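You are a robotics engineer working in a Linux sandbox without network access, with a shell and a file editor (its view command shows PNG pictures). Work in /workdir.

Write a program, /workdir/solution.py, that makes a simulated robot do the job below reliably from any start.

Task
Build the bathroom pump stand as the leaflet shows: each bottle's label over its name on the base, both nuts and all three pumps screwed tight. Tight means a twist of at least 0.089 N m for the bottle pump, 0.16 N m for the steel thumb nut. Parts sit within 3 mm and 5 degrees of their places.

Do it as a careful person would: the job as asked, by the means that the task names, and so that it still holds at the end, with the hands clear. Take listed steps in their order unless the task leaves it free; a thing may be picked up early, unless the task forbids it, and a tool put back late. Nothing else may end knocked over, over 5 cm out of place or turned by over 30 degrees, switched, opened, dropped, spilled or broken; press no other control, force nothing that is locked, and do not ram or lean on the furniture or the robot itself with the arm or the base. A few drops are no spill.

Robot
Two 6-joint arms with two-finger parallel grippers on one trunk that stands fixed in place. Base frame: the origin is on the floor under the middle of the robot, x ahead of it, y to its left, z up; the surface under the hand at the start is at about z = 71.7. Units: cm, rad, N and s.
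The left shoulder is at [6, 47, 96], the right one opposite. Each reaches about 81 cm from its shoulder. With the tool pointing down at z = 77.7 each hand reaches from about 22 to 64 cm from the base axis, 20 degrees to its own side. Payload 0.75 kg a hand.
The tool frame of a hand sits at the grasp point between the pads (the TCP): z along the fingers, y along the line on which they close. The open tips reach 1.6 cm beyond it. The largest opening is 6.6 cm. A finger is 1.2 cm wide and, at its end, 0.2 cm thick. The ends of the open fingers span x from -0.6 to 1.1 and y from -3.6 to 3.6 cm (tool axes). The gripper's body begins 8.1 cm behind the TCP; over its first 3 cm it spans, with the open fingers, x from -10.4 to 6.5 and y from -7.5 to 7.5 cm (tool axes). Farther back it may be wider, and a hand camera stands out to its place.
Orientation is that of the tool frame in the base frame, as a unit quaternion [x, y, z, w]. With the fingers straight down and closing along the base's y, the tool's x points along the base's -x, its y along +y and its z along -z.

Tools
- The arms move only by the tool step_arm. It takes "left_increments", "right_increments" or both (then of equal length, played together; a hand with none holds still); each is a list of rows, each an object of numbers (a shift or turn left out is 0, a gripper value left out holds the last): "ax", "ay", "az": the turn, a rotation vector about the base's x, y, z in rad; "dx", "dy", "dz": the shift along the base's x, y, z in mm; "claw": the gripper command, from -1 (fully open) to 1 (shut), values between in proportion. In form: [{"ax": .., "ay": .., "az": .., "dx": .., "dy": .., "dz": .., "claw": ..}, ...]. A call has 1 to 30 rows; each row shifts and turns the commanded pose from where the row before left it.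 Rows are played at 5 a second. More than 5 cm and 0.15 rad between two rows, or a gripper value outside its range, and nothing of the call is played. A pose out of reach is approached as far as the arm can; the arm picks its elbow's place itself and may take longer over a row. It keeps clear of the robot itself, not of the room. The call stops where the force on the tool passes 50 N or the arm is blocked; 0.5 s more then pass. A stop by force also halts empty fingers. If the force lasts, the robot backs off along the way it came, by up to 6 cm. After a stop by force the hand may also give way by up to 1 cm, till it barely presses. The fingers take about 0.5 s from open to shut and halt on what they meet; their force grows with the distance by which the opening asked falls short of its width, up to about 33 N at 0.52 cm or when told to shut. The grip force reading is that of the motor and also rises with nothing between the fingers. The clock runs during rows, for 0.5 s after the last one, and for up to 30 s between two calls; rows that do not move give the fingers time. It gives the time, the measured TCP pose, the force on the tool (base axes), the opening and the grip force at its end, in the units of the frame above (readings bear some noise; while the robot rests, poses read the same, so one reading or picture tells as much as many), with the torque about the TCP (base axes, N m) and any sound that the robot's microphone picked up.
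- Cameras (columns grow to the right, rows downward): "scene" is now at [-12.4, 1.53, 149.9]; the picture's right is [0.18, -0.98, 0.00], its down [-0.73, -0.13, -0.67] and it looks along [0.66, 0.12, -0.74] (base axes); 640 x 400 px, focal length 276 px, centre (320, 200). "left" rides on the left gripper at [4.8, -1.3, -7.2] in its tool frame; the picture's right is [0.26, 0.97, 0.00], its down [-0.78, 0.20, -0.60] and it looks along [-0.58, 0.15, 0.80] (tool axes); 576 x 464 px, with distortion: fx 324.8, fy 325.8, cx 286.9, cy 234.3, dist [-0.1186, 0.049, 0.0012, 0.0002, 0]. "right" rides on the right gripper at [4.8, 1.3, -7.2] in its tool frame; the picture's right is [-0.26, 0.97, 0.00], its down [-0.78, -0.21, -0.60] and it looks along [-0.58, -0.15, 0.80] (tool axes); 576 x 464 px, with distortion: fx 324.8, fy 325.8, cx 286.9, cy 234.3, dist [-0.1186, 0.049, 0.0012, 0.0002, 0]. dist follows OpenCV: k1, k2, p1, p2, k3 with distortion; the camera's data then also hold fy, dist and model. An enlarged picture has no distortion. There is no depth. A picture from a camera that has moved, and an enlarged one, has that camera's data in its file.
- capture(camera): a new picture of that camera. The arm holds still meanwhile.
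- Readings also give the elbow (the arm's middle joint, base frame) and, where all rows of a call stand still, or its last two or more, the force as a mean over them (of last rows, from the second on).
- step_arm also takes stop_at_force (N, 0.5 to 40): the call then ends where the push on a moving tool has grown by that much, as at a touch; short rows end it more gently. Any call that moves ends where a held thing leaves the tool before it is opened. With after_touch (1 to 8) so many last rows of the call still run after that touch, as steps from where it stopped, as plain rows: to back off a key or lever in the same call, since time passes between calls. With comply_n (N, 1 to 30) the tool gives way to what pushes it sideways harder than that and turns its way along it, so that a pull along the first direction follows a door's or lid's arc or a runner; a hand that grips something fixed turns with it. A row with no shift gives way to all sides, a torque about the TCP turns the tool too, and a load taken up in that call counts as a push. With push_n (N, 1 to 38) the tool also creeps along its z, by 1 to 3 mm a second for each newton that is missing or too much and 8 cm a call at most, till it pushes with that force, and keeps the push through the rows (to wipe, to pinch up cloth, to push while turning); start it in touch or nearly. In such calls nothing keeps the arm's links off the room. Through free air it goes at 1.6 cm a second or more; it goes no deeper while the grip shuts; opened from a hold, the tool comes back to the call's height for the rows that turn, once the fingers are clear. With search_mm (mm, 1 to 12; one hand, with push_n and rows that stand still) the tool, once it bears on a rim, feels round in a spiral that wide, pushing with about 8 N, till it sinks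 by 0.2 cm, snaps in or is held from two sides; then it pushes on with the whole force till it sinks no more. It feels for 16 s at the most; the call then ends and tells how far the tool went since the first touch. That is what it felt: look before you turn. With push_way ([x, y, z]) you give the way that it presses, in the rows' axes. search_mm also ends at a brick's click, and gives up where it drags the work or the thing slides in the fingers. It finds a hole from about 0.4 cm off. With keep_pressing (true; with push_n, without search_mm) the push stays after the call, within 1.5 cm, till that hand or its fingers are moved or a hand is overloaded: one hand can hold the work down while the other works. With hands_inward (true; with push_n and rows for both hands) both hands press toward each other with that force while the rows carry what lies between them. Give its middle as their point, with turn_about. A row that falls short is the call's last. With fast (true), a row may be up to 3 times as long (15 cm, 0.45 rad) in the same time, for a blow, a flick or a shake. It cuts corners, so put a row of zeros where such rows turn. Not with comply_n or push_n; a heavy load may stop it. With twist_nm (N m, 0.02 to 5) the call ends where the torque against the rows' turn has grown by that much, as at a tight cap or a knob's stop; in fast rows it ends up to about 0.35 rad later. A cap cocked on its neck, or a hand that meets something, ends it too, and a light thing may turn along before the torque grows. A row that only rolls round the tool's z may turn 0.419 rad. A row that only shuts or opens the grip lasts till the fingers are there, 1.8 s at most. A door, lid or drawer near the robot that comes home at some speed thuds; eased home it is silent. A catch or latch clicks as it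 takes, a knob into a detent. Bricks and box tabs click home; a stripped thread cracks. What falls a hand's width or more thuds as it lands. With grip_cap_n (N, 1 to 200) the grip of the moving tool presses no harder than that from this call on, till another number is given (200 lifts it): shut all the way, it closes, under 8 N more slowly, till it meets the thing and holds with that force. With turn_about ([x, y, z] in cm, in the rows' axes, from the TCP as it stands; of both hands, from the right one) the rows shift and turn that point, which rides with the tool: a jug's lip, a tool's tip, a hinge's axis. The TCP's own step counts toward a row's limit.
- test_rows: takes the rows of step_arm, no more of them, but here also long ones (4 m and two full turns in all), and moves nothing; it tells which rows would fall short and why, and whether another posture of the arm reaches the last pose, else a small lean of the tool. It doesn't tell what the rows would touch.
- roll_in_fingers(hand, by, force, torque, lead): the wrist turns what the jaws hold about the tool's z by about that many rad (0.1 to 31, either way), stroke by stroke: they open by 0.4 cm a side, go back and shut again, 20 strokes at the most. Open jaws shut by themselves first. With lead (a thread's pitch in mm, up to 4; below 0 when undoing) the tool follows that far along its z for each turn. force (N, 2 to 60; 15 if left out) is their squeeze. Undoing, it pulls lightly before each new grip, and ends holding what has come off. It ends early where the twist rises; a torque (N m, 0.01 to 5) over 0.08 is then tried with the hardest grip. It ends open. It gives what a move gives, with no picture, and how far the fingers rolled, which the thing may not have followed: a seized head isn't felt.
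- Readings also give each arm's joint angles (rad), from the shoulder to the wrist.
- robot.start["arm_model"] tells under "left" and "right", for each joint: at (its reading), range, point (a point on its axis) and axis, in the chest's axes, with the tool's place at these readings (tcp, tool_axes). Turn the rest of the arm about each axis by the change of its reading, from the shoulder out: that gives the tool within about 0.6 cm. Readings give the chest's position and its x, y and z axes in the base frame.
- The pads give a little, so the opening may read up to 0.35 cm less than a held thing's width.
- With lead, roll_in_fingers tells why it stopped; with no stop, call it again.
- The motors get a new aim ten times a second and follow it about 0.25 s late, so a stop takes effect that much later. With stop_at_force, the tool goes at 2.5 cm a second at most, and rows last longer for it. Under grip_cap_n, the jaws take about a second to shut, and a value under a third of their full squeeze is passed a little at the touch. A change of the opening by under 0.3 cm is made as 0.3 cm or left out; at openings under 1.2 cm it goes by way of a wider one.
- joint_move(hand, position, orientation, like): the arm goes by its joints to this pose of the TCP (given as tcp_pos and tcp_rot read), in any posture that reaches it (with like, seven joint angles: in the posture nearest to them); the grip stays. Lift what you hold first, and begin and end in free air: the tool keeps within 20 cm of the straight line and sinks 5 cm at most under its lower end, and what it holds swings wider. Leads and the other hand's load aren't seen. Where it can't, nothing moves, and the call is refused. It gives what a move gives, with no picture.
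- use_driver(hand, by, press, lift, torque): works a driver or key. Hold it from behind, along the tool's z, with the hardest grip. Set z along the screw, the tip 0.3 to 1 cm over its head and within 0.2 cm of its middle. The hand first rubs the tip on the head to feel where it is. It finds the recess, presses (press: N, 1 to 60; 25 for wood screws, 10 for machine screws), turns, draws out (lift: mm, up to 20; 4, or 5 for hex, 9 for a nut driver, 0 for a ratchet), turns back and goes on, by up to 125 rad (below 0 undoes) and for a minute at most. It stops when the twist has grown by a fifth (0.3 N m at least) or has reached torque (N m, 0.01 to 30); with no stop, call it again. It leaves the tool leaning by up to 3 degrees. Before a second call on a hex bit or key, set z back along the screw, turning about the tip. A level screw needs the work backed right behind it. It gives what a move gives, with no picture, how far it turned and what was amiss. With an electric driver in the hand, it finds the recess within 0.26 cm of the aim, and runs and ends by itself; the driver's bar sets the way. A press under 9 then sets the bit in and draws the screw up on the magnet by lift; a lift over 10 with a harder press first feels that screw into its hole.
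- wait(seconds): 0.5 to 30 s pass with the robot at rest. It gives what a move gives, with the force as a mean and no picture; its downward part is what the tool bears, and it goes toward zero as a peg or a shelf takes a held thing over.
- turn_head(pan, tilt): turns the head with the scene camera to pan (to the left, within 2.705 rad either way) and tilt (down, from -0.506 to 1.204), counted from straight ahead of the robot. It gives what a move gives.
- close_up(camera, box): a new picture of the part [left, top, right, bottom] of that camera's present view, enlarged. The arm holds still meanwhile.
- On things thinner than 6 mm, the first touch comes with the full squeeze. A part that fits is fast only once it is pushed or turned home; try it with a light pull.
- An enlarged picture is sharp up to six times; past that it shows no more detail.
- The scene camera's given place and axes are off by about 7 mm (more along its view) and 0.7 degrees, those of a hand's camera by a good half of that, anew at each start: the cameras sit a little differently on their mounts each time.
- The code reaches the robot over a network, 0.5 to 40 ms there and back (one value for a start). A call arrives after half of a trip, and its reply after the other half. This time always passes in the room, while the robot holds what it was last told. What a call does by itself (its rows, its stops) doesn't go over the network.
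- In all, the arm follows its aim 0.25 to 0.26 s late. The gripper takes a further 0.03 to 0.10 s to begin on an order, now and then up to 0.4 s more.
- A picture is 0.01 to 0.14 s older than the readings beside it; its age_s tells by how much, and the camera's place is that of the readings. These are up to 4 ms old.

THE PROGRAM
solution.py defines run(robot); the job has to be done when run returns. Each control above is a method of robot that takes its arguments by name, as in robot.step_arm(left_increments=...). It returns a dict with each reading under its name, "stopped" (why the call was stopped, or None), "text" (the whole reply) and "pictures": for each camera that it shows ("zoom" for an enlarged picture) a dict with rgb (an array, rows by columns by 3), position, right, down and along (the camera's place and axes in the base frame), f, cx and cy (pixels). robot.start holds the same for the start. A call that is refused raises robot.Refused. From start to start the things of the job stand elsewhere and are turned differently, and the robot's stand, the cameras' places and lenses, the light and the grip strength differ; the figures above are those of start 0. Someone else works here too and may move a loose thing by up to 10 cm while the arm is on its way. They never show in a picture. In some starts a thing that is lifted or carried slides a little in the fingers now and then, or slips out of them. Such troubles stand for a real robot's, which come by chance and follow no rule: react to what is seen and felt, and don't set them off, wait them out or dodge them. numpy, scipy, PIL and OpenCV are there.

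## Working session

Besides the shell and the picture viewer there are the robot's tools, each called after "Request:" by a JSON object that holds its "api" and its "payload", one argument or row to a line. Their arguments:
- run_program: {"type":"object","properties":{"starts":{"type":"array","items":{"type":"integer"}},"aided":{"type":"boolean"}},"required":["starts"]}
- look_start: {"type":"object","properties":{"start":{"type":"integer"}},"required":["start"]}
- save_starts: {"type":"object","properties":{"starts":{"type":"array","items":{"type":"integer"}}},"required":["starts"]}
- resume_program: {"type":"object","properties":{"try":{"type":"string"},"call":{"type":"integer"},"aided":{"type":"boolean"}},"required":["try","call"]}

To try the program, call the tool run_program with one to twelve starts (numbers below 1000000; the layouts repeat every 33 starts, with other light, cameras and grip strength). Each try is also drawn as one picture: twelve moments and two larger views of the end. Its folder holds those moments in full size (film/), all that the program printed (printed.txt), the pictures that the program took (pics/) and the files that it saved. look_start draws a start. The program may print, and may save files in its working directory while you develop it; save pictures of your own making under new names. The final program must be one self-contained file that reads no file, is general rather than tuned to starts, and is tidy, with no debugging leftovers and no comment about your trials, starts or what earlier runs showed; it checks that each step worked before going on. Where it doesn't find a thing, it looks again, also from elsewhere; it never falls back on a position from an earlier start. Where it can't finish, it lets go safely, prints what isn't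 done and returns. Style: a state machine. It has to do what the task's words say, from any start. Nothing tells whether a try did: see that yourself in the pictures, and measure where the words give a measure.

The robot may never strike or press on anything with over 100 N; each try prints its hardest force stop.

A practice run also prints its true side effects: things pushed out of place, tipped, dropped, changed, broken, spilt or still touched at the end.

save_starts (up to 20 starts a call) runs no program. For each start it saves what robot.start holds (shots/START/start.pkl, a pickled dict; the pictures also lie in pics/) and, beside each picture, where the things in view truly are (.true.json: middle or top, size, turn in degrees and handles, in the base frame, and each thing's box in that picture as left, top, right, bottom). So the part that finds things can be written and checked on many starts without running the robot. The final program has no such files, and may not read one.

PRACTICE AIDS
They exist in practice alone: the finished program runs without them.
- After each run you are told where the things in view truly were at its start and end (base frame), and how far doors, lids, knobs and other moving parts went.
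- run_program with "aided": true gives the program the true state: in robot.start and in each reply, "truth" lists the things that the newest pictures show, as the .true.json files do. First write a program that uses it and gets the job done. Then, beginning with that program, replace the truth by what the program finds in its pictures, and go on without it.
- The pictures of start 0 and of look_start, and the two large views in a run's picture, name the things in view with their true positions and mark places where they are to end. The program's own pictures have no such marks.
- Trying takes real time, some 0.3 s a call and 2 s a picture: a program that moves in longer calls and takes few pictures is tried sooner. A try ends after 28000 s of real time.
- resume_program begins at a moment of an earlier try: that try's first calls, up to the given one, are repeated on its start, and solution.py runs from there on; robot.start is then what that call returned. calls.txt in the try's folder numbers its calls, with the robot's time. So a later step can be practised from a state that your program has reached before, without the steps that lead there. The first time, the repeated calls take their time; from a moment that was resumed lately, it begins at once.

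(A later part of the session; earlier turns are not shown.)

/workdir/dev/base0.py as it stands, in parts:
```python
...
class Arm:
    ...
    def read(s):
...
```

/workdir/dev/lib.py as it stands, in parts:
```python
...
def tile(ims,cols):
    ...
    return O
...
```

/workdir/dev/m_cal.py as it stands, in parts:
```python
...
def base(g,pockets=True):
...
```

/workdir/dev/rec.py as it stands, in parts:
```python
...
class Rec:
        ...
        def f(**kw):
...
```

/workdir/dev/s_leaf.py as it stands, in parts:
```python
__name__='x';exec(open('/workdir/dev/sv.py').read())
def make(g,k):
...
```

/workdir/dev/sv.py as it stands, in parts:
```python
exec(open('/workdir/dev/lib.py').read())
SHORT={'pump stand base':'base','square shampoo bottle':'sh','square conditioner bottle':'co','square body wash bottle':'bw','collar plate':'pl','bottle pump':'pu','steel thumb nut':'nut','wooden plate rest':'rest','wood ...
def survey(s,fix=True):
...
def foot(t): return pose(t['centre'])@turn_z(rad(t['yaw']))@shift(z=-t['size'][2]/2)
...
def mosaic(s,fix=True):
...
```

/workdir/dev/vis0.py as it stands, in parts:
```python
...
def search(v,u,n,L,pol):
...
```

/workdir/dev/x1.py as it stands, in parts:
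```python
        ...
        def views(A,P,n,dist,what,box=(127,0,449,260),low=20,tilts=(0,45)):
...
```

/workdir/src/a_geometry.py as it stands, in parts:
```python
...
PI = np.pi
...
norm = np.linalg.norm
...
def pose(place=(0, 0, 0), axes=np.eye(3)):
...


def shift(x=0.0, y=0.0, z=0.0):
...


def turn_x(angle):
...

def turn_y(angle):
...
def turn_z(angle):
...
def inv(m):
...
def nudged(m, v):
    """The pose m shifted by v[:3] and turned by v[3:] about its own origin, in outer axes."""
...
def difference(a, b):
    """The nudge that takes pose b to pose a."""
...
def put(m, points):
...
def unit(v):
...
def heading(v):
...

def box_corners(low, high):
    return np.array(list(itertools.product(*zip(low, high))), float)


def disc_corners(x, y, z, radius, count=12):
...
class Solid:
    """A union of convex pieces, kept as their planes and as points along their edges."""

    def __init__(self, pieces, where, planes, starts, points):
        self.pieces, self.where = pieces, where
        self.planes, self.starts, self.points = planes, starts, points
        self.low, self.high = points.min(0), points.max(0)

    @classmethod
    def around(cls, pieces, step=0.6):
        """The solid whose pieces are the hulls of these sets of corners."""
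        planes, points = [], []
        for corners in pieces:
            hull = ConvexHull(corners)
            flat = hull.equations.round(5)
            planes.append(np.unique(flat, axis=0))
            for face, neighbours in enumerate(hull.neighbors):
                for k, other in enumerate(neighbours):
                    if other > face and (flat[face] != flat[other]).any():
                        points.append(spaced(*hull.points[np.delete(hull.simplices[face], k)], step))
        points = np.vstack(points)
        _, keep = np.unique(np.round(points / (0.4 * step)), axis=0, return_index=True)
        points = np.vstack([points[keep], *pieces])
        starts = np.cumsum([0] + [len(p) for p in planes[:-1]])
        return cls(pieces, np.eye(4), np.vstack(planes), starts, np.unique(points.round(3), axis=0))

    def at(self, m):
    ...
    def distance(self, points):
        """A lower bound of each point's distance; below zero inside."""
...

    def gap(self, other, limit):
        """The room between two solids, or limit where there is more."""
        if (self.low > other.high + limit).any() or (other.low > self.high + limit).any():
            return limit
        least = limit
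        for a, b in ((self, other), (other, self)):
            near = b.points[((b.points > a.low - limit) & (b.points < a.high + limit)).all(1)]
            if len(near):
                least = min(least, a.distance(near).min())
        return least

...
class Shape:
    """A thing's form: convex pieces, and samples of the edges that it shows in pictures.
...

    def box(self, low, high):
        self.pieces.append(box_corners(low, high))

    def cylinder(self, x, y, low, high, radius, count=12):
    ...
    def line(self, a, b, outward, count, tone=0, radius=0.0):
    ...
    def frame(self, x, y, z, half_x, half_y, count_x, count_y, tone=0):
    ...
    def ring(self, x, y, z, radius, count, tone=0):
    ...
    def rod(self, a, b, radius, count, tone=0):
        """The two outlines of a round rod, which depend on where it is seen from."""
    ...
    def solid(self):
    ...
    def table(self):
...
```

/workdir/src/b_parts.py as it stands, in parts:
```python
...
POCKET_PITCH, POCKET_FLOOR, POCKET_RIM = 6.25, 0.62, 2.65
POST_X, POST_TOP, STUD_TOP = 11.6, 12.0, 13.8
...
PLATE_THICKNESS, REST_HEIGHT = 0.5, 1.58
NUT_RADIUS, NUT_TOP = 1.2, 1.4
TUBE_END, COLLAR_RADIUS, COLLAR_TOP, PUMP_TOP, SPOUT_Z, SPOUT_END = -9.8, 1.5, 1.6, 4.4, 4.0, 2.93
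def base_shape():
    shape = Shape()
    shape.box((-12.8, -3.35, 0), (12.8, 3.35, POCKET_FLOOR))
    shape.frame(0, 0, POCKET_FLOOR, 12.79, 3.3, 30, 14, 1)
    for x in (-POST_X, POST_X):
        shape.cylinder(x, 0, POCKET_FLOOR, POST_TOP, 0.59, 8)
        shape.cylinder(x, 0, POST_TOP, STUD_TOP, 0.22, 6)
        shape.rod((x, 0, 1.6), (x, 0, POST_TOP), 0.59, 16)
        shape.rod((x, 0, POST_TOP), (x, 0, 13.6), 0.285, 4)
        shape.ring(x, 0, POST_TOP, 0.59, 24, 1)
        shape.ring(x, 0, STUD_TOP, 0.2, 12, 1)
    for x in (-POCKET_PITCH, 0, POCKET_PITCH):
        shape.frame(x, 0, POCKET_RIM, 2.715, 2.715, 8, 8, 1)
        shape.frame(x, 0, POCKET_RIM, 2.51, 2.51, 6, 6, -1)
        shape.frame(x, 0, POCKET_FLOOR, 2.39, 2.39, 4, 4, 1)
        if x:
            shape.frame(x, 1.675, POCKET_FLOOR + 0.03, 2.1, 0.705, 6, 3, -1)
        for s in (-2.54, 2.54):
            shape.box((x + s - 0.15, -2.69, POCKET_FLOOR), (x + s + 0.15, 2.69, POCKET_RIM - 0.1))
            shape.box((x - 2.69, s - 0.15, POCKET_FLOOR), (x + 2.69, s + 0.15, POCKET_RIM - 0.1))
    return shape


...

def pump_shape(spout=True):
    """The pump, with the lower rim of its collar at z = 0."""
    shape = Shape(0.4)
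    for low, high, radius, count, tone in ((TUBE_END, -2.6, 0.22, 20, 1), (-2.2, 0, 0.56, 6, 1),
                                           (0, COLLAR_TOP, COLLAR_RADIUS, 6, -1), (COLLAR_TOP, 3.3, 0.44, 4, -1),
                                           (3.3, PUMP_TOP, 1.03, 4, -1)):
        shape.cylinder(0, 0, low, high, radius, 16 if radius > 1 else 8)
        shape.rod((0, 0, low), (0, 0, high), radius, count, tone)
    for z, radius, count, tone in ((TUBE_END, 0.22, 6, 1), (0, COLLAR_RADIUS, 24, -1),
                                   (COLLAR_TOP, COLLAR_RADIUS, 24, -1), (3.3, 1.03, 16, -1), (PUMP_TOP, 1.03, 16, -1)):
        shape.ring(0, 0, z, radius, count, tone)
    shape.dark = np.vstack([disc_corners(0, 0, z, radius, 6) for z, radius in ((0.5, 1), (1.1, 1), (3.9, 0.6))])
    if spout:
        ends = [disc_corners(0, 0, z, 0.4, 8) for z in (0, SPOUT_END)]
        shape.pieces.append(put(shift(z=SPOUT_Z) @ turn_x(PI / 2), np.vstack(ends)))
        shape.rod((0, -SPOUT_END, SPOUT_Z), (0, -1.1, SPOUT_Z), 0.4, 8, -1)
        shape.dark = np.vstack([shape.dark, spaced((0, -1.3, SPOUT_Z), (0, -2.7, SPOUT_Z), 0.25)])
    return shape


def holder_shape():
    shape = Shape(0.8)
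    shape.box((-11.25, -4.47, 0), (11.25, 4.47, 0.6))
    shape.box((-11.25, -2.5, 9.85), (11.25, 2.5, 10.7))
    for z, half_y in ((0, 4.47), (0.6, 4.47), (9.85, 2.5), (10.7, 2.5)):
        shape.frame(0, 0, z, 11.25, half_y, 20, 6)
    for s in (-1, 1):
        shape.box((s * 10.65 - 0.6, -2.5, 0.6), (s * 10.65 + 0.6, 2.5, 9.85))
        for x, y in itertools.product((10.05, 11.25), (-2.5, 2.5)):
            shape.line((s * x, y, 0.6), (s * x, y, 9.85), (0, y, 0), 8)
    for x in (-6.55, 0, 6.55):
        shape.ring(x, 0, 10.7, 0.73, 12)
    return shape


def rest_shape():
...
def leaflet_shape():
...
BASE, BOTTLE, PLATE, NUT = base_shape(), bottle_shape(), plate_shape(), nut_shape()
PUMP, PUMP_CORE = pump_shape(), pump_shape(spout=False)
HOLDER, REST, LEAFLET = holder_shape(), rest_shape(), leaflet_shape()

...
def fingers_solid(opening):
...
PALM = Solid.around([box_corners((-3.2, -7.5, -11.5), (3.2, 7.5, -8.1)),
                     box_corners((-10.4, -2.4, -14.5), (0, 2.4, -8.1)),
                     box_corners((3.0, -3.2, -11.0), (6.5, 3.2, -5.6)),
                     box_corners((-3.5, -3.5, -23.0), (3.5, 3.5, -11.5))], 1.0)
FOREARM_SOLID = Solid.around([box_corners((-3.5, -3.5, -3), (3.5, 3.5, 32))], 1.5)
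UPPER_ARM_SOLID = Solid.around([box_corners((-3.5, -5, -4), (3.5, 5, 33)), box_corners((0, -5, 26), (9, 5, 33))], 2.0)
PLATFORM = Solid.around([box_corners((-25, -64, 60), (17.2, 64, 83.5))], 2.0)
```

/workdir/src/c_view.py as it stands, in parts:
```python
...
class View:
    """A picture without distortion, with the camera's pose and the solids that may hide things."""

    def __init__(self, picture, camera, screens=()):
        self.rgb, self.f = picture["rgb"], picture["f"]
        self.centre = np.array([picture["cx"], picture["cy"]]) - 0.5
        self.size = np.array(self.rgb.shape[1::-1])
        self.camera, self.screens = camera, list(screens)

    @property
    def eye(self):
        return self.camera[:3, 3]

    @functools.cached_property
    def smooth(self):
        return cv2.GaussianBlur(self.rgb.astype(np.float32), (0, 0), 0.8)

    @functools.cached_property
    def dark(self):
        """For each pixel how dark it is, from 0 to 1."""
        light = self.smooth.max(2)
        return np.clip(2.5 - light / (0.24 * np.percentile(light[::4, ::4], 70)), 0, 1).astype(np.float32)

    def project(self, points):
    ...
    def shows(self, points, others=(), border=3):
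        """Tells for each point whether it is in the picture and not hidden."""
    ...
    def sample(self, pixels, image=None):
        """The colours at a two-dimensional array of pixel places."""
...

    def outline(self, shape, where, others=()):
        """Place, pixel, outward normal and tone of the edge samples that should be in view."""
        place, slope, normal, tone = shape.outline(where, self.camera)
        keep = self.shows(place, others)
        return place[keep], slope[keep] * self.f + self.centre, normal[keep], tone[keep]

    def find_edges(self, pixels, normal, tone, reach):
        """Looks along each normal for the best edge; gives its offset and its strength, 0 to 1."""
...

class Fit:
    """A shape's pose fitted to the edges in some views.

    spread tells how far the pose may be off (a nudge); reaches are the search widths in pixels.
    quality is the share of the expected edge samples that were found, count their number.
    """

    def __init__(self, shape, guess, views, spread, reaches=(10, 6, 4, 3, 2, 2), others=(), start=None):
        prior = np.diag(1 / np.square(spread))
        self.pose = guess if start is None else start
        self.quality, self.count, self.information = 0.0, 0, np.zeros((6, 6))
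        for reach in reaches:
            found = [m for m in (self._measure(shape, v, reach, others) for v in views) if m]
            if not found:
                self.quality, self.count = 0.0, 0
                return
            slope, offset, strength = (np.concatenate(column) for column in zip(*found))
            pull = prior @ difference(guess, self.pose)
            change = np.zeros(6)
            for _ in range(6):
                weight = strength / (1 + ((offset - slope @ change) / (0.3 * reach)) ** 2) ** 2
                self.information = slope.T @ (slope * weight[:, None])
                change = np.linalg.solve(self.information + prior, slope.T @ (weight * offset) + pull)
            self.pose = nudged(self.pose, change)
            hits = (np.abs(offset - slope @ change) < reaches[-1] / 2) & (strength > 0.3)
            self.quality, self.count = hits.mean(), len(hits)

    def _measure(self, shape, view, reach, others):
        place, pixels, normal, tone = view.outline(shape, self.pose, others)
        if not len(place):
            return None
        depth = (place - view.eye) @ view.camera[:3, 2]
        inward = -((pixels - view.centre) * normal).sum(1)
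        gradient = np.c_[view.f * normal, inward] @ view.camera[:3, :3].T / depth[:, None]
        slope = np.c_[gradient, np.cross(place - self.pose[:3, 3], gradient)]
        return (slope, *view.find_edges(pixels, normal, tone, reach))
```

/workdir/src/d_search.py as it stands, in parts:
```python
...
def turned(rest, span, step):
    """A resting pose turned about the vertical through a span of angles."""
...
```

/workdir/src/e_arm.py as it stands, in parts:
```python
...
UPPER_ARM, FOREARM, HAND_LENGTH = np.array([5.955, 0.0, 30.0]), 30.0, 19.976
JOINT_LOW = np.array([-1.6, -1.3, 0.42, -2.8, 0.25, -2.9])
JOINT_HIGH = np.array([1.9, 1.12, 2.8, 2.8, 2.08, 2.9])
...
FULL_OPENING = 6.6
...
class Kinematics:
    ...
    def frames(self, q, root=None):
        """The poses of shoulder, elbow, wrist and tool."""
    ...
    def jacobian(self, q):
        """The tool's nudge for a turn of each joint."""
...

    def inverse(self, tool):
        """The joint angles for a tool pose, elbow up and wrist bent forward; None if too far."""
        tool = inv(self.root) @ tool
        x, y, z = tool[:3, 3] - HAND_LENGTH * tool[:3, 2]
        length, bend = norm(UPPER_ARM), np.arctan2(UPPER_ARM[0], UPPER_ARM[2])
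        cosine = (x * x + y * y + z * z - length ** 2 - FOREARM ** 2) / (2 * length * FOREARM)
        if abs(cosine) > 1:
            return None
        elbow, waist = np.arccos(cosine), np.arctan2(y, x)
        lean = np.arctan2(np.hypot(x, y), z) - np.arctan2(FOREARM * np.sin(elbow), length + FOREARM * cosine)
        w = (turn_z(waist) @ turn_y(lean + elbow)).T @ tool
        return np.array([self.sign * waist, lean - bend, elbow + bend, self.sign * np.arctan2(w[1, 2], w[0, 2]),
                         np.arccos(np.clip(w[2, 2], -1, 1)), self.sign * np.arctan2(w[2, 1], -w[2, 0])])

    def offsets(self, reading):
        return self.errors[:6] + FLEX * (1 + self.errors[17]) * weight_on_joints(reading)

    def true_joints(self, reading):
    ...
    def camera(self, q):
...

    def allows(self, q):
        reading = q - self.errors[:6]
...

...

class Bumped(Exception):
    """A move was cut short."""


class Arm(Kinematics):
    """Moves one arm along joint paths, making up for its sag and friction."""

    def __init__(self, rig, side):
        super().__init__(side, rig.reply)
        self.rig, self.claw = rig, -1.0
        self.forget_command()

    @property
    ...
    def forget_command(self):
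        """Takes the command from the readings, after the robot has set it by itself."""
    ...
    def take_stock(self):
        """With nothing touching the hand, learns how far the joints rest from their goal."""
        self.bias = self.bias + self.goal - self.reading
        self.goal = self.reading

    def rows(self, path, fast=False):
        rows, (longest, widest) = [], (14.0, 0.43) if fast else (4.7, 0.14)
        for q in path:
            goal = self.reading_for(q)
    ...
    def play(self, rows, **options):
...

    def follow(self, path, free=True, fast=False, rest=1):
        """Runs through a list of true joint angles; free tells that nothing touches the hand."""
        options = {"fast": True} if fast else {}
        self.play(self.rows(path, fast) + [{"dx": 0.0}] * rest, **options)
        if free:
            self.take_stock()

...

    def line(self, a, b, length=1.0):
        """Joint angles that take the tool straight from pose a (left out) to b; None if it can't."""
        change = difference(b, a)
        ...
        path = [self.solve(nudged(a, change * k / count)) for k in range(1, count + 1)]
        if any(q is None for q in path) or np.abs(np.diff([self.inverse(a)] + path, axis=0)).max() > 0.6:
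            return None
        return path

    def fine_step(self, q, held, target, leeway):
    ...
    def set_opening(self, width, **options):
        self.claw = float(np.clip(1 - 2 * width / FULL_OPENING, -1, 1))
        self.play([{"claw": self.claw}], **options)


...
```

```bash
cd /workdir && df -h /workdir | tail -1 && python3 - <<'E'
p='src/c_view.py';s=open(p).read()
s=s[:s.index('class Fit:')]+'''class Fit:
    """A shape's pose fitted to the edges in some views.

    spread tells how far the pose may be off (a nudge), reach how far an edge is sought at first.
    quality is the share of the expected edge samples that were found, count their number.
    """

    FINEST = 0.12

    def __init__(self, shape, guess, views, spread, reach=0.5, others=(), start=None):
        prior = np.diag(1 / np.square(spread))
        self.pose = guess if start is None else start
        self.quality, self.count, self.information = 0.0, 0, np.zeros((6, 6))
        rounds = int(np.ceil(np.log(self.FINEST / reach) / np.log(0.62))) + 1
        for width in reach * 0.62 ** np.arange(rounds):
            found = [m for m in (self._measure(shape, v, width, others) for v in views) if m]
            if not found:
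                self.quality, self.count = 0.0, 0
                return
            slope, offset, strength, scatter = (np.concatenate(column) for column in zip(*found))
            pull = prior @ difference(guess, self.pose)
            change = np.zeros(6)
            for _ in range(6):
                weight = strength / (1 + ((offset - slope @ change) / scatter) ** 2) ** 2
                self.information = slope.T @ (slope * weight[:, None])
                change = np.linalg.solve(self.information + prior, slope.T @ (weight * offset) + pull)
            self.pose = nudged(self.pose, change)
            hits = (np.abs(offset - slope @ change) < 1) & (strength > 0.3)
            self.quality, self.count = hits.mean(), len(hits)

    def _measure(self, shape, view, width, others):
        """How each sample moves with the pose, and where its edge is, in units of its tolerance."""
        place, pixels, normal, tone = view.outline(shape, self.pose, others)
        if not len(place):
            return None
        depth = (place - view.eye) @ view.camera[:3, 2]
        scale = view.f / np.median(depth)
        tolerance = max(1.0, self.FINEST / 2 * scale)
        reach = int(np.clip(width * scale, 2 * tolerance, 45) + 0.5)
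        inward = -((pixels - view.centre) * normal).sum(1)
        gradient = np.c_[view.f * normal, inward] @ view.camera[:3, :3].T / depth[:, None]
        slope = np.c_[gradient, np.cross(place - self.pose[:3, 3], gradient)]
        offset, strength = view.find_edges(pixels, normal, tone, reach)
        return slope / tolerance, offset / tolerance, strength, np.full(len(place), 0.3 * reach / tolerance)
'''
s=s.replace('''        """For each pixel how dark it is, from 0 to 1."""
        light = self.smooth.max(2)
        return np.clip(2.5 - light / (0.24 * np.percentile(light[::4, ::4], 70)), 0, 1).astype(np.float32)
''','''        """For each pixel how dark it is, from 0 to 1, with small gleams left out."""
        light = cv2.morphologyEx(self.smooth.max(2), cv2.MORPH_OPEN, np.ones((5, 5)))
        return np.clip(2.5 - light / (0.24 * np.percentile(light[::4, ::4], 70) + 1), 0, 1).astype(np.float32)
''')
s=s.replace('''    def outline(self, shape, where, others=()):''','''    def look_up(self, points, others=(), image=None):
        """The colours of those points that the picture shows."""
        pixels = self.project(points[self.shows(points, others)])
        return self.sample(pixels[None], image)[0] if len(pixels) else []

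    def outline(self, shape, where, others=()):''')
open(p,'w').write(s)

p='src/a_geometry.py';s=open(p).read()
s=s.replace('''    def box(self, low, high):''','''    @classmethod
    def joined(cls, members):
        """One shape out of several, each given with its pose."""
        result = cls(1.5)
        for shape, where in members:
            place, along, outward, rest = np.split(shape.table, (3, 6, 9), axis=1)
            result.pieces += [put(where, piece) for piece in shape.pieces]
            result.rows += list(np.c_[put(where, place), along @ where[:3, :3].T, outward @ where[:3, :3].T, rest])
        return result

    def box(self, low, high):''')
s=s.replace('''    def gap(self, other, limit):''','''    @property
    def corners(self):
        return put(self.where, np.vstack(self.pieces))

    def gap(self, other, limit):''')
s=s.replace('''def box_corners(''','''def levelled(m):
    """The pose m with its z axis set upright."""
    return pose(m[:3, 3]) @ turn_z(heading(m[:3, 0]))


def box_corners(''')
open(p,'w').write(s)

p='src/b_parts.py';s=open(p).read()
s=s.replace('''        if x:
            shape.frame(x, 1.675, POCKET_FLOOR + 0.03, 2.1, 0.705, 6, 3, -1)
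''','')
a=s.index('def pump_shape');b=s.index('def holder_shape')
s=s[:a]+'''def pump_shape(sketch=False):
    """The pump, with the lower rim of its collar at z = 0; its sketch serves for a first search."""
    shape, pale = Shape(0.4), 1 if sketch else 0
    for low, high, radius, count, tone in ((TUBE_END, -2.6, 0.22, 20, pale), (-2.2, 0, 0.56, 5, pale),
                                           (0, COLLAR_TOP, COLLAR_RADIUS, 5, -1), (COLLAR_TOP, 3.3, 0.44, 3, -1),
                                           (3.3, PUMP_TOP, 1.03, 3, -1)):
        shape.cylinder(0, 0, low, high, radius, 16 if radius > 1 else 8)
        shape.rod((0, 0, low), (0, 0, high), radius, count, tone)
    for z, radius, count in ((0, COLLAR_RADIUS, 12), (COLLAR_TOP, COLLAR_RADIUS, 12), (3.3, 1.03, 8),
                             (PUMP_TOP, 1.03, 8)):
        shape.ring(0, 0, z, radius, count if sketch else 2 * count)
    shape.dark = np.vstack([disc_corners(0, 0, z, radius, 4) for z, radius in ((0.5, 0.9), (1.1, 0.9), (3.9, 0.5))])
    if not sketch:
        ends = [disc_corners(0, 0, z, 0.4, 8) for z in (0, SPOUT_END)]
        shape.pieces.append(put(shift(z=SPOUT_Z) @ turn_x(PI / 2), np.vstack(ends)))
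        shape.rod((0, -SPOUT_END, SPOUT_Z), (0, -1.1, SPOUT_Z), 0.4, 8, -1)
        shape.ring(0, 0, TUBE_END, 0.22, 6)
    return shape


def spout_shape():
    """The edges of the spout alone, which tell how a pump is turned."""
    shape = Shape(0.4)
    shape.pieces = PUMP.pieces
    shape.rod((0, -SPOUT_END, SPOUT_Z), (0, -1.1, SPOUT_Z), 0.4, 10)
    shape.line((-0.4, -SPOUT_END, SPOUT_Z), (0.4, -SPOUT_END, SPOUT_Z), (0, -1, 0), 3)
    shape.line((0, -SPOUT_END, SPOUT_Z - 0.4), (0, -SPOUT_END, SPOUT_Z + 0.4), (0, -1, 0), 3)
    return shape


'''+s[b:]
s=s.replace('PUMP, PUMP_CORE = pump_shape(), pump_shape(spout=False)\nHOLDER, REST, LEAFLET = holder_shape(), rest_shape(), leaflet_shape()','PUMP, PUMP_SKETCH = pump_shape(), pump_shape(sketch=True)\nSPOUT, HOLDER, REST, LEAFLET = spout_shape(), holder_shape(), rest_shape(), leaflet_shape()')
a=s.index('FOREARM_SOLID')
s=s[:a]+'''FOREARM_SOLID = Solid.around([box_corners((-3.5, -3.5, -3), (3.5, 3.5, 32))], 1.5)
# The deck that carries the arms, and their feet; z counts from the shoulders' height.
DECK = Solid.around([box_corners((-25, -64, -36), (17.2, 64, -12.5))]
                    + [np.vstack([disc_corners(6, y, z, 7.5) for z in (-12.5, 4)]) for y in (-47, 47)], 2.0)
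'''
open(p,'w').write(s)

p='src/e_arm.py';s=open(p).read()
a=s.index('    def inverse(self, tool):');b=s.index('    def offsets(self')
s=s[:a]+'''    def inverse(self, tool):
        """The joint angles for one tool pose or many, elbow up and wrist bent forward; NaN if too far."""
        tool = inv(self.root) @ tool
        x, y, z = np.moveaxis(tool[..., :3, 3] - HAND_LENGTH * tool[..., :3, 2], -1, 0)
        length, bend = norm(UPPER_ARM), np.arctan2(UPPER_ARM[0], UPPER_ARM[2])
        cosine = (x * x + y * y + z * z - length ** 2 - FOREARM ** 2) / (2 * length * FOREARM)
        elbow, waist = np.arccos(np.where(np.abs(cosine) < 1, cosine, np.nan)), np.arctan2(y, x)
        lean = np.arctan2(np.hypot(x, y), z) - np.arctan2(FOREARM * np.sin(elbow), length + FOREARM * cosine)
        cw, sw, cp, sp = (f(angle)[..., None] for angle in (waist, lean + elbow) for f in (np.cos, np.sin))
        outward, w1 = cw * tool[..., 0, :3] + sw * tool[..., 1, :3], cw * tool[..., 1, :3] - sw * tool[..., 0, :3]
        w0, w2 = cp * outward - sp * tool[..., 2, :3], sp * outward + cp * tool[..., 2, :3]
        return np.stack([self.sign * waist, lean - bend, elbow + bend, self.sign * np.arctan2(w1[..., 2], w0[..., 2]),
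                         np.arccos(np.clip(w2[..., 2], -1, 1)), self.sign * np.arctan2(w2[..., 1], -w2[..., 0])], -1)

'''+s[b:]
a=s.index('    def allows(self');b=s.index('class Bumped')
s=s[:a]+'''    def slack(self, q):
        """How far each joint is from the end of its range, and the hand's back from the forearm."""
        reading = q - self.errors[:6]
        bend, roll = q[..., 4:5], q[..., 5:]
        folded = 10.4 * np.sin(bend) * -np.cos(roll) - 8.9 * np.cos(bend)
        return np.concatenate([np.minimum(reading - JOINT_LOW, JOINT_HIGH - reading), (12.4 - folded) / 6], -1)

    def strain(self, q):
        """The cost of postures: infinite where a joint has no play left."""
        slack = np.nan_to_num(self.slack(q), nan=-1.0)
        cost = (np.clip(1 - slack / 0.25, 0, 1) ** 2).sum(-1) + np.abs(q) @ (0, 0, 0, 0.2, 0, 0.05)
        return np.where(slack.min(-1) > 0.03, cost, np.inf)

    def solve(self, tool):
        """The true joint angles for a tool pose within the joints' ranges, or None."""
        q = self.inverse(tool)
        return q if (self.slack(q) > 0).all() else None


class Mishap(Exception):
    """A step didn't go as planned."""


'''+s[s.index('class Arm(Kinematics)'):]
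s=s.replace('Bumped','Mishap')
s=s.replace('''        self.rig, self.claw = rig, -1.0
''','''        self.rig, self.load = rig, None
''')
s=s.replace('''        self.bias = self.bias + self.goal - self.reading
        self.goal = self.reading
''','''        bias = self.bias + self.goal - self.reading
        if norm(self.jacobian(self.goal)[:3] @ bias) > 2.2:
            self.forget_command()
            raise Mishap("the hand is held back")
        self.goal, self.bias = self.reading, bias
''')
s=s.replace('''    def line(self, a, b, length=1.0):''','''    def line(self, a, b, length=1.0):''')
s=s.replace('''        if any(q is None for q in path) or np.abs(np.diff([self.inverse(a)] + path, axis=0)).max() > 0.6:
            return None
        return path
''','''        if any(q is None for q in path) or not np.abs(np.diff([self.inverse(a)] + path, axis=0)).max() < 0.6:
            raise Mishap("the arm has no straight way to its aim")
        return path

    def go_straight(self, tool, length=1.0, free=True):
        self.follow(self.line(self.tool, tool, length), free)
''').replace('''to b; None if it can't."""''','''to b."""''')
s=s.replace('''        self.claw = float(np.clip(1 - 2 * width / FULL_OPENING, -1, 1))
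        self.play([{"claw": self.claw}], **options)
''','''        self.play([{"claw": float(np.clip(1 - 2 * width / FULL_OPENING, -1, 1))}], **options)

    def roll(self, angle, **options):
        """Turns the hand clockwise about its own axis; gives the torque that it then exerts."""
        start = self.true_joints(self.goal)
        steps = np.linspace(0, angle, int(abs(angle) / 0.41) + 2)[1:]
        self.follow([start + (0, 0, 0, 0, 0, self.sign * step) for step in steps], False, True, 0, **options)
        return -np.dot(self.rig.reply[self.side + "_wrist_torque"], self.tool[:3, 2])

    def parts(self, q, opening):
        """The solids of fingers, palm and forearm."""
        _, elbow, _, tool = self.frames(q)
        return [fingers_solid(round(opening, 1)).at(tool), PALM.at(tool), FOREARM_SOLID.at(elbow)]
''')
s=s.replace('''    def follow(self, path, free=True, fast=False, rest=1):
        """Runs through a list of true joint angles; free tells that nothing touches the hand."""
        options = {"fast": True} if fast else {}
''','''    def follow(self, path, free=True, fast=False, rest=1, **options):
        """Runs through a list of true joint angles; free tells that nothing touches the hand."""
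        if fast:
            options["fast"] = True
''')
open(p,'w').write(s)
E
cat > src/f_world.py <<'E'


# ---------------------------------------------------------------------------------------------
# What is known about the things on the table
# ---------------------------------------------------------------------------------------------

ZONE = ((19, -64), (82, 70))
SEAT, PUMP_SEAT, PUMP_TRAVEL, NUT_TRAVEL = 0.8, 12.85, 0.8, 0.62
UPRIGHT, LOOSE = (0.6, 0.6, 0.2, 0.01, 0.01, 0.1), (0.6, 0.6, 0.6, 0.15, 0.15, 0.15)


def pump_lying(height, lean=0.0):
    return shift(z=height) @ turn_y(PI / 2 + lean) @ shift(z=-0.8) @ turn_z(PI)


class Kind:
    """A sort of thing: how it looks and how it may rest on the table.

    usual and rare are the resting poses that are searched for first and last. A fit counts from
    the given quality on, and the thing is looked at from the given distance.
    """

    def __init__(self, name, shape, usual, rare, quality, distance, sketch=None):
        self.name, self.shape, self.sketch = name, shape, sketch or shape
        self.usual, self.rare, self.quality, self.distance = usual, rare, quality, distance

    def spread(self, where):
        """How far a pose found by the search may be off."""
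        return LOOSE if self.name == "pump" or (self.name == "bottle" and where[2, 2] < 0.99) else UPRIGHT


EYE = np.eye(4)
KINDS = {kind.name: kind for kind in (
    Kind("leaflet", LEAFLET, turned(turn_z(-2.7), 2.3, 0.025), [], 0.75, 45),
    Kind("holder", HOLDER, turned(EYE, PI, 0.06) + turned(shift(z=11.25) @ turn_y(PI / 2) @ shift(z=-5.35), 2 * PI, 0.1),
         turned(shift(z=4.47) @ turn_x(1.76), 2 * PI, 0.06) + turned(shift(z=10.7) @ turn_x(PI), PI, 0.06), 0.62, 40),
    Kind("base", BASE, turned(EYE, PI, 0.045), [], 0.6, 36),
    Kind("plate", PLATE, turned(shift(z=REST_HEIGHT), PI, 0.045), turned(EYE, PI, 0.045), 0.7, 34),
    Kind("bottle", BOTTLE, turned(EYE, PI / 2, 0.17),
         [rest for height, lean in ((2.3, 0), (3.8, 0.3), (3.8, -0.2))
          for rest in turned(shift(z=height) @ turn_y(PI / 2 + lean) @ shift(z=-6), 2 * PI, 0.09)], 0.56, 28),
    Kind("nut", NUT, [EYE, shift(z=0.6)], [shift(z=NUT_TOP) @ turn_x(PI)], 0.72, 21),
    Kind("pump", PUMP, [rest for height in (1.42, 2.05) for rest in turned(pump_lying(height), 2 * PI, 0.05)],
         [rest for height, lean in ((2.8, 0), (1.5, 0.15), (1.9, -0.15), (2.9, 0.17), (2.6, -0.2))
          for rest in turned(pump_lying(height, lean), 2 * PI, 0.06)], 0.55, 27, PUMP_SKETCH))}


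class Thing:
    """A thing of the job. Its pose is None while it is lost; slot is its pose on the base."""

    def __init__(self, kind, name=None):
        self.kind, self.name = KINDS[kind], name or kind
        self.slot, self.twisted, self.tight, self.moves = None, 0.0, False, 0
        self.lose()

    def lose(self):
        self.pose, self.solid, self.slot, self.examined = None, None, None, False
        self.faces, self.twisted, self.tight = np.full(4, np.nan), 0.0, False

    def set_pose(self, where):
        self.pose, self.solid = where, self.kind.shape.solid.at(where)

    @property
    def done(self):
        return self.slot is not None and (self.tight or self.kind.name in ("bottle", "plate"))


class World:
    def __init__(self, shoulder_height):
        self.table, self.deck, self.rest = 72.0, DECK.at(shift(z=shoulder_height)), None
        self.leaflet, self.holder, self.base, self.plate = (Thing(n) for n in ("leaflet", "holder", "base", "plate"))
        self.bottles = [Thing("bottle", name + " bottle") for name in ("body wash", "conditioner", "shampoo")]
        self.nuts, self.pumps = [Thing("nut") for _ in range(2)], [Thing("pump") for _ in range(3)]
        self.steps = [self.bottles, [self.plate], self.nuts, self.pumps]
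        self.parts = sum(self.steps, [])
        self.things = [self.leaflet, self.holder, self.base] + self.parts
        self.pockets = [POCKET_PITCH, 0, -POCKET_PITCH]
        xs, ys = (np.arange(low + 2, high, 2.0) for low, high in zip(*ZONE))
        self.grid = np.array(list(itertools.product(xs, ys, [0.0])))
        self.unseen = np.ones(len(self.grid))

    def solids(self, *left_out):
        things = [t.solid for t in self.things if t.solid and t not in left_out]
        return things + [self.deck] + ([self.rest] if self.rest else [])

    @property
    def mounted(self):
        return [t for t in self.parts if t.slot is not None]

    def move_base(self, where):
        self.base.set_pose(where)
        for thing in self.mounted:
            thing.set_pose(where @ thing.slot)

    def mount(self, thing, slot):
        thing.slot = slot
        thing.set_pose(self.base.pose @ slot)

    def stand(self):
        """The shape of the base with the bottles and the plate that are on it, and those things."""
        members = [t for t in self.mounted if t.kind.name in ("bottle", "plate")]
        return Shape.joined([(BASE, EYE)] + [(t.kind.shape, t.slot) for t in members]), members + [self.base]

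    def slots(self, thing):
        """The poses on the base in which this thing may be let go, with a cost for each."""
        if thing in self.bottles:
            return [shift(self.pockets[self.bottles.index(thing)], 0, SEAT)], [0]
        if thing is self.plate:
            return [shift(z=POST_TOP) @ turn_z(yaw) for yaw in (0, PI)], [0, 0]
        if thing in self.nuts:
            places, z = (-POST_X, POST_X), POST_TOP + PLATE_THICKNESS + NUT_TRAVEL
        else:
            places, z = self.pockets, PUMP_SEAT + PUMP_TRAVEL
        taken = [t.slot[0, 3] for t in self.mounted if t.kind is thing.kind]
        slots = [shift(x, 0, z) @ turn for x in places if all(abs(x - other) > 1 for other in taken)
                 for turn in turned(EYE, 2 * PI, PI / 12)]
        return slots, [0.08 * abs(slot[0, 3]) for slot in slots]
E
cat > dev/s_5.py <<'E'
__name__='x';exec(open('/workdir/dev/sv.py').read())
def patch(v,M,k,O,n=(40,56)):
    F=M@turn_z(k*PI/2);c=put(F,(0,-2.3,5.8));cos=unit(v.eye-c)@-F[:3,1]
    if cos<.15: return None
    x,z=np.meshgrid(np.linspace(-1.55,1.55,n[0]),np.linspace(8.0,3.6,n[1]));P=put(F,np.stack([x,0*x-2.3,z],-1))
    vis=v.shows(P[::8,::8].reshape(-1,3),O).mean()
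    if vis<.9: return None
    return cos,v.sample(v.project(P))
ims=[];R=[]
for s in range(20):
    v,T=mosaic(s);z=foot(T['base'][0])[2,3]
    S={k:BOTTLE.solid.at(foot(T[k][0])) for k in('sh','co','bw') if k in T};row=[]
    for k in S:
        t=T[k][0]
        if t['tilt']>3: continue
        O=[DECK.at(shift(z=96)),BASE.solid.at(foot(T['base'][0]))]+[S[j] for j in S if j!=k];f=Fit(BOTTLE,foot(t),[v],UPRIGHT,.5,O);M=f.pose
        c=np.vstack([v.look_up(put(M@turn_z(a*PI/2),[(x,-2.3,z) for x in(-1.2,0,1.2) for z in(9.3,10.2)]),O+[BOTTLE.solid.at(M)]) for a in range(4) if len(v.look_up(put(M@turn_z(a*PI/2),[(x,-2.3,z) for x in(-1.2,0,1.2) for z in(9.3,10.2)]),O+[BOTTLE.solid.at(M)]))] or [np.ones(3)])
        row.append(f'{k} q{f.quality:.2f} w{np.median((c[:,0]-c[:,2])/(c[:,0]+c[:,2]+10)):5.2f}')
        for a in range(4):
            p=patch(v,M,a,O)
            if p:
                g=np.log(p[1].sum(2)+30);g=cv2.blur(g,(7,1));e=cv2.morphologyEx(g,cv2.MORPH_BLACKHAT,np.ones((11,1)));m=np.sqrt((e**2).mean())
                R.append((a==0,k,p[0],m,s));im=p[1][...,::-1].astype(np.uint8).copy();cv2.putText(im,f'{m*100:.1f}',(0,10),0,.35,(0,0,255) if a==0 else(255,0,0),1);ims.append(im)
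    print(s,row)
for lab in(True,False): print(lab,' '.join(f'{k}:{c:.2f}:{m*100:.1f}' for l,k,c,m,s in sorted(R,key=lambda r:r[3]*(1 if lab else -1))[:999] if l==lab)[:330])
cv2.imwrite('v/a.png',cv2.resize(tile(ims,24),None,fx=1.6,fy=1.6))
E
OMP_NUM_THREADS=1 python3 dev/s_5.py
```

```text
/dev/vda        252G  2.5G   79G   4% /
0 ['sh q0.82 w 0.71', 'co q0.86 w 0.26', 'bw q0.92 w-0.18']
1 ['sh q0.76 w 0.42', 'co q0.86 w 0.14', 'bw q0.84 w-0.13']
2 ['sh q0.73 w 0.67', 'co q0.72 w 0.28', 'bw q0.65 w-0.12']
3 ['sh q0.69 w 0.64', 'co q0.83 w 0.13', 'bw q0.82 w-0.31']
4 ['sh q0.80 w 0.54', 'co q0.83 w 0.22', 'bw q0.83 w-0.19']
5 ['sh q0.73 w 0.53', 'co q0.83 w 0.22', 'bw q0.79 w-0.11']
6 ['sh q0.79 w 0.59', 'co q0.81 w 0.27', 'bw q0.72 w-0.19']
7 ['sh q0.77 w 0.53', 'co q0.78 w 0.22', 'bw q0.88 w-0.10']
8 ['sh q0.81 w 0.48', 'co q0.81 w 0.13', 'bw q0.76 w-0.23']
9 ['sh q0.87 w 0.53', 'co q0.81 w 0.13', 'bw q0.85 w-0.27']
10 ['sh q0.86 w 0.73', 'co q0.80 w 0.23', 'bw q0.85 w-0.13']
11 ['sh q0.74 w 0.64', 'co q0.77 w 0.07', 'bw q0.84 w-0.23']
12 ['sh q0.77 w 0.31', 'co q0.69 w 0.11', 'bw q0.83 w-0.25']
13 ['sh q0.80 w 0.44', 'co q0.81 w 0.12', 'bw q0.78 w-0.25']
14 ['sh q0.78 w 0.68', 'co q0.87 w 0.23', 'bw q0.80 w-0.25']
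15 ['sh q0.83 w 0.57']
16 ['sh q0.82 w 0.64', 'co q0.72 w 0.14', 'bw q0.75 w-0.13']
17 ['sh q0.88 w 0.51', 'co q0.80 w 0.18', 'bw q0.78 w-0.24']
18 ['sh q0.81 w 0.53', 'co q0.82 w 0.13', 'bw q0.80 w-0.23']
19 ['sh q0.78 w 0.49', 'co q0.69 w 0.12', 'bw q0.78 w-0.29']
True sh:0.30:3.5 co:0.30:4.1 bw:0.36:6.2 bw:0.65:7.2 sh:0.46:8.0 bw:0.36:8.1 bw:0.50:8.7 co:0.55:8.8 co:0.59:8.9 sh:0.35:9.5 co:0.50:10.5 sh:0.72:10.7 sh:0.50:10.9 sh:0.64:11.0 sh:0.64:11.3 co:0.62:11.9
False co:0.78:1.6 sh:0.66:1.5 bw:0.37:1.5 bw:0.68:1.3 co:0.52:1.2 sh:0.56:1.2 bw:0.53:1.2 bw:0.60:1.2 co:0.49:1.2 co:0.19:1.1 bw:0.51:1.1 bw:0.72:1.1 co:0.62:1.1 co:0.38:1.1 bw:0.62:1.1 sh:0.64:1.1 co:0.53:1.1 co:0.52:1.1 sh:0.40:1.0 bw:0.51:1.0 co:0.56:1.0 bw:0.66:1.0 sh:0.64:1.0 co:0.47:1.0 sh:0.73:1.0 bw:0.61:1.0 bw:0.68:1.0 sh:0.7
```

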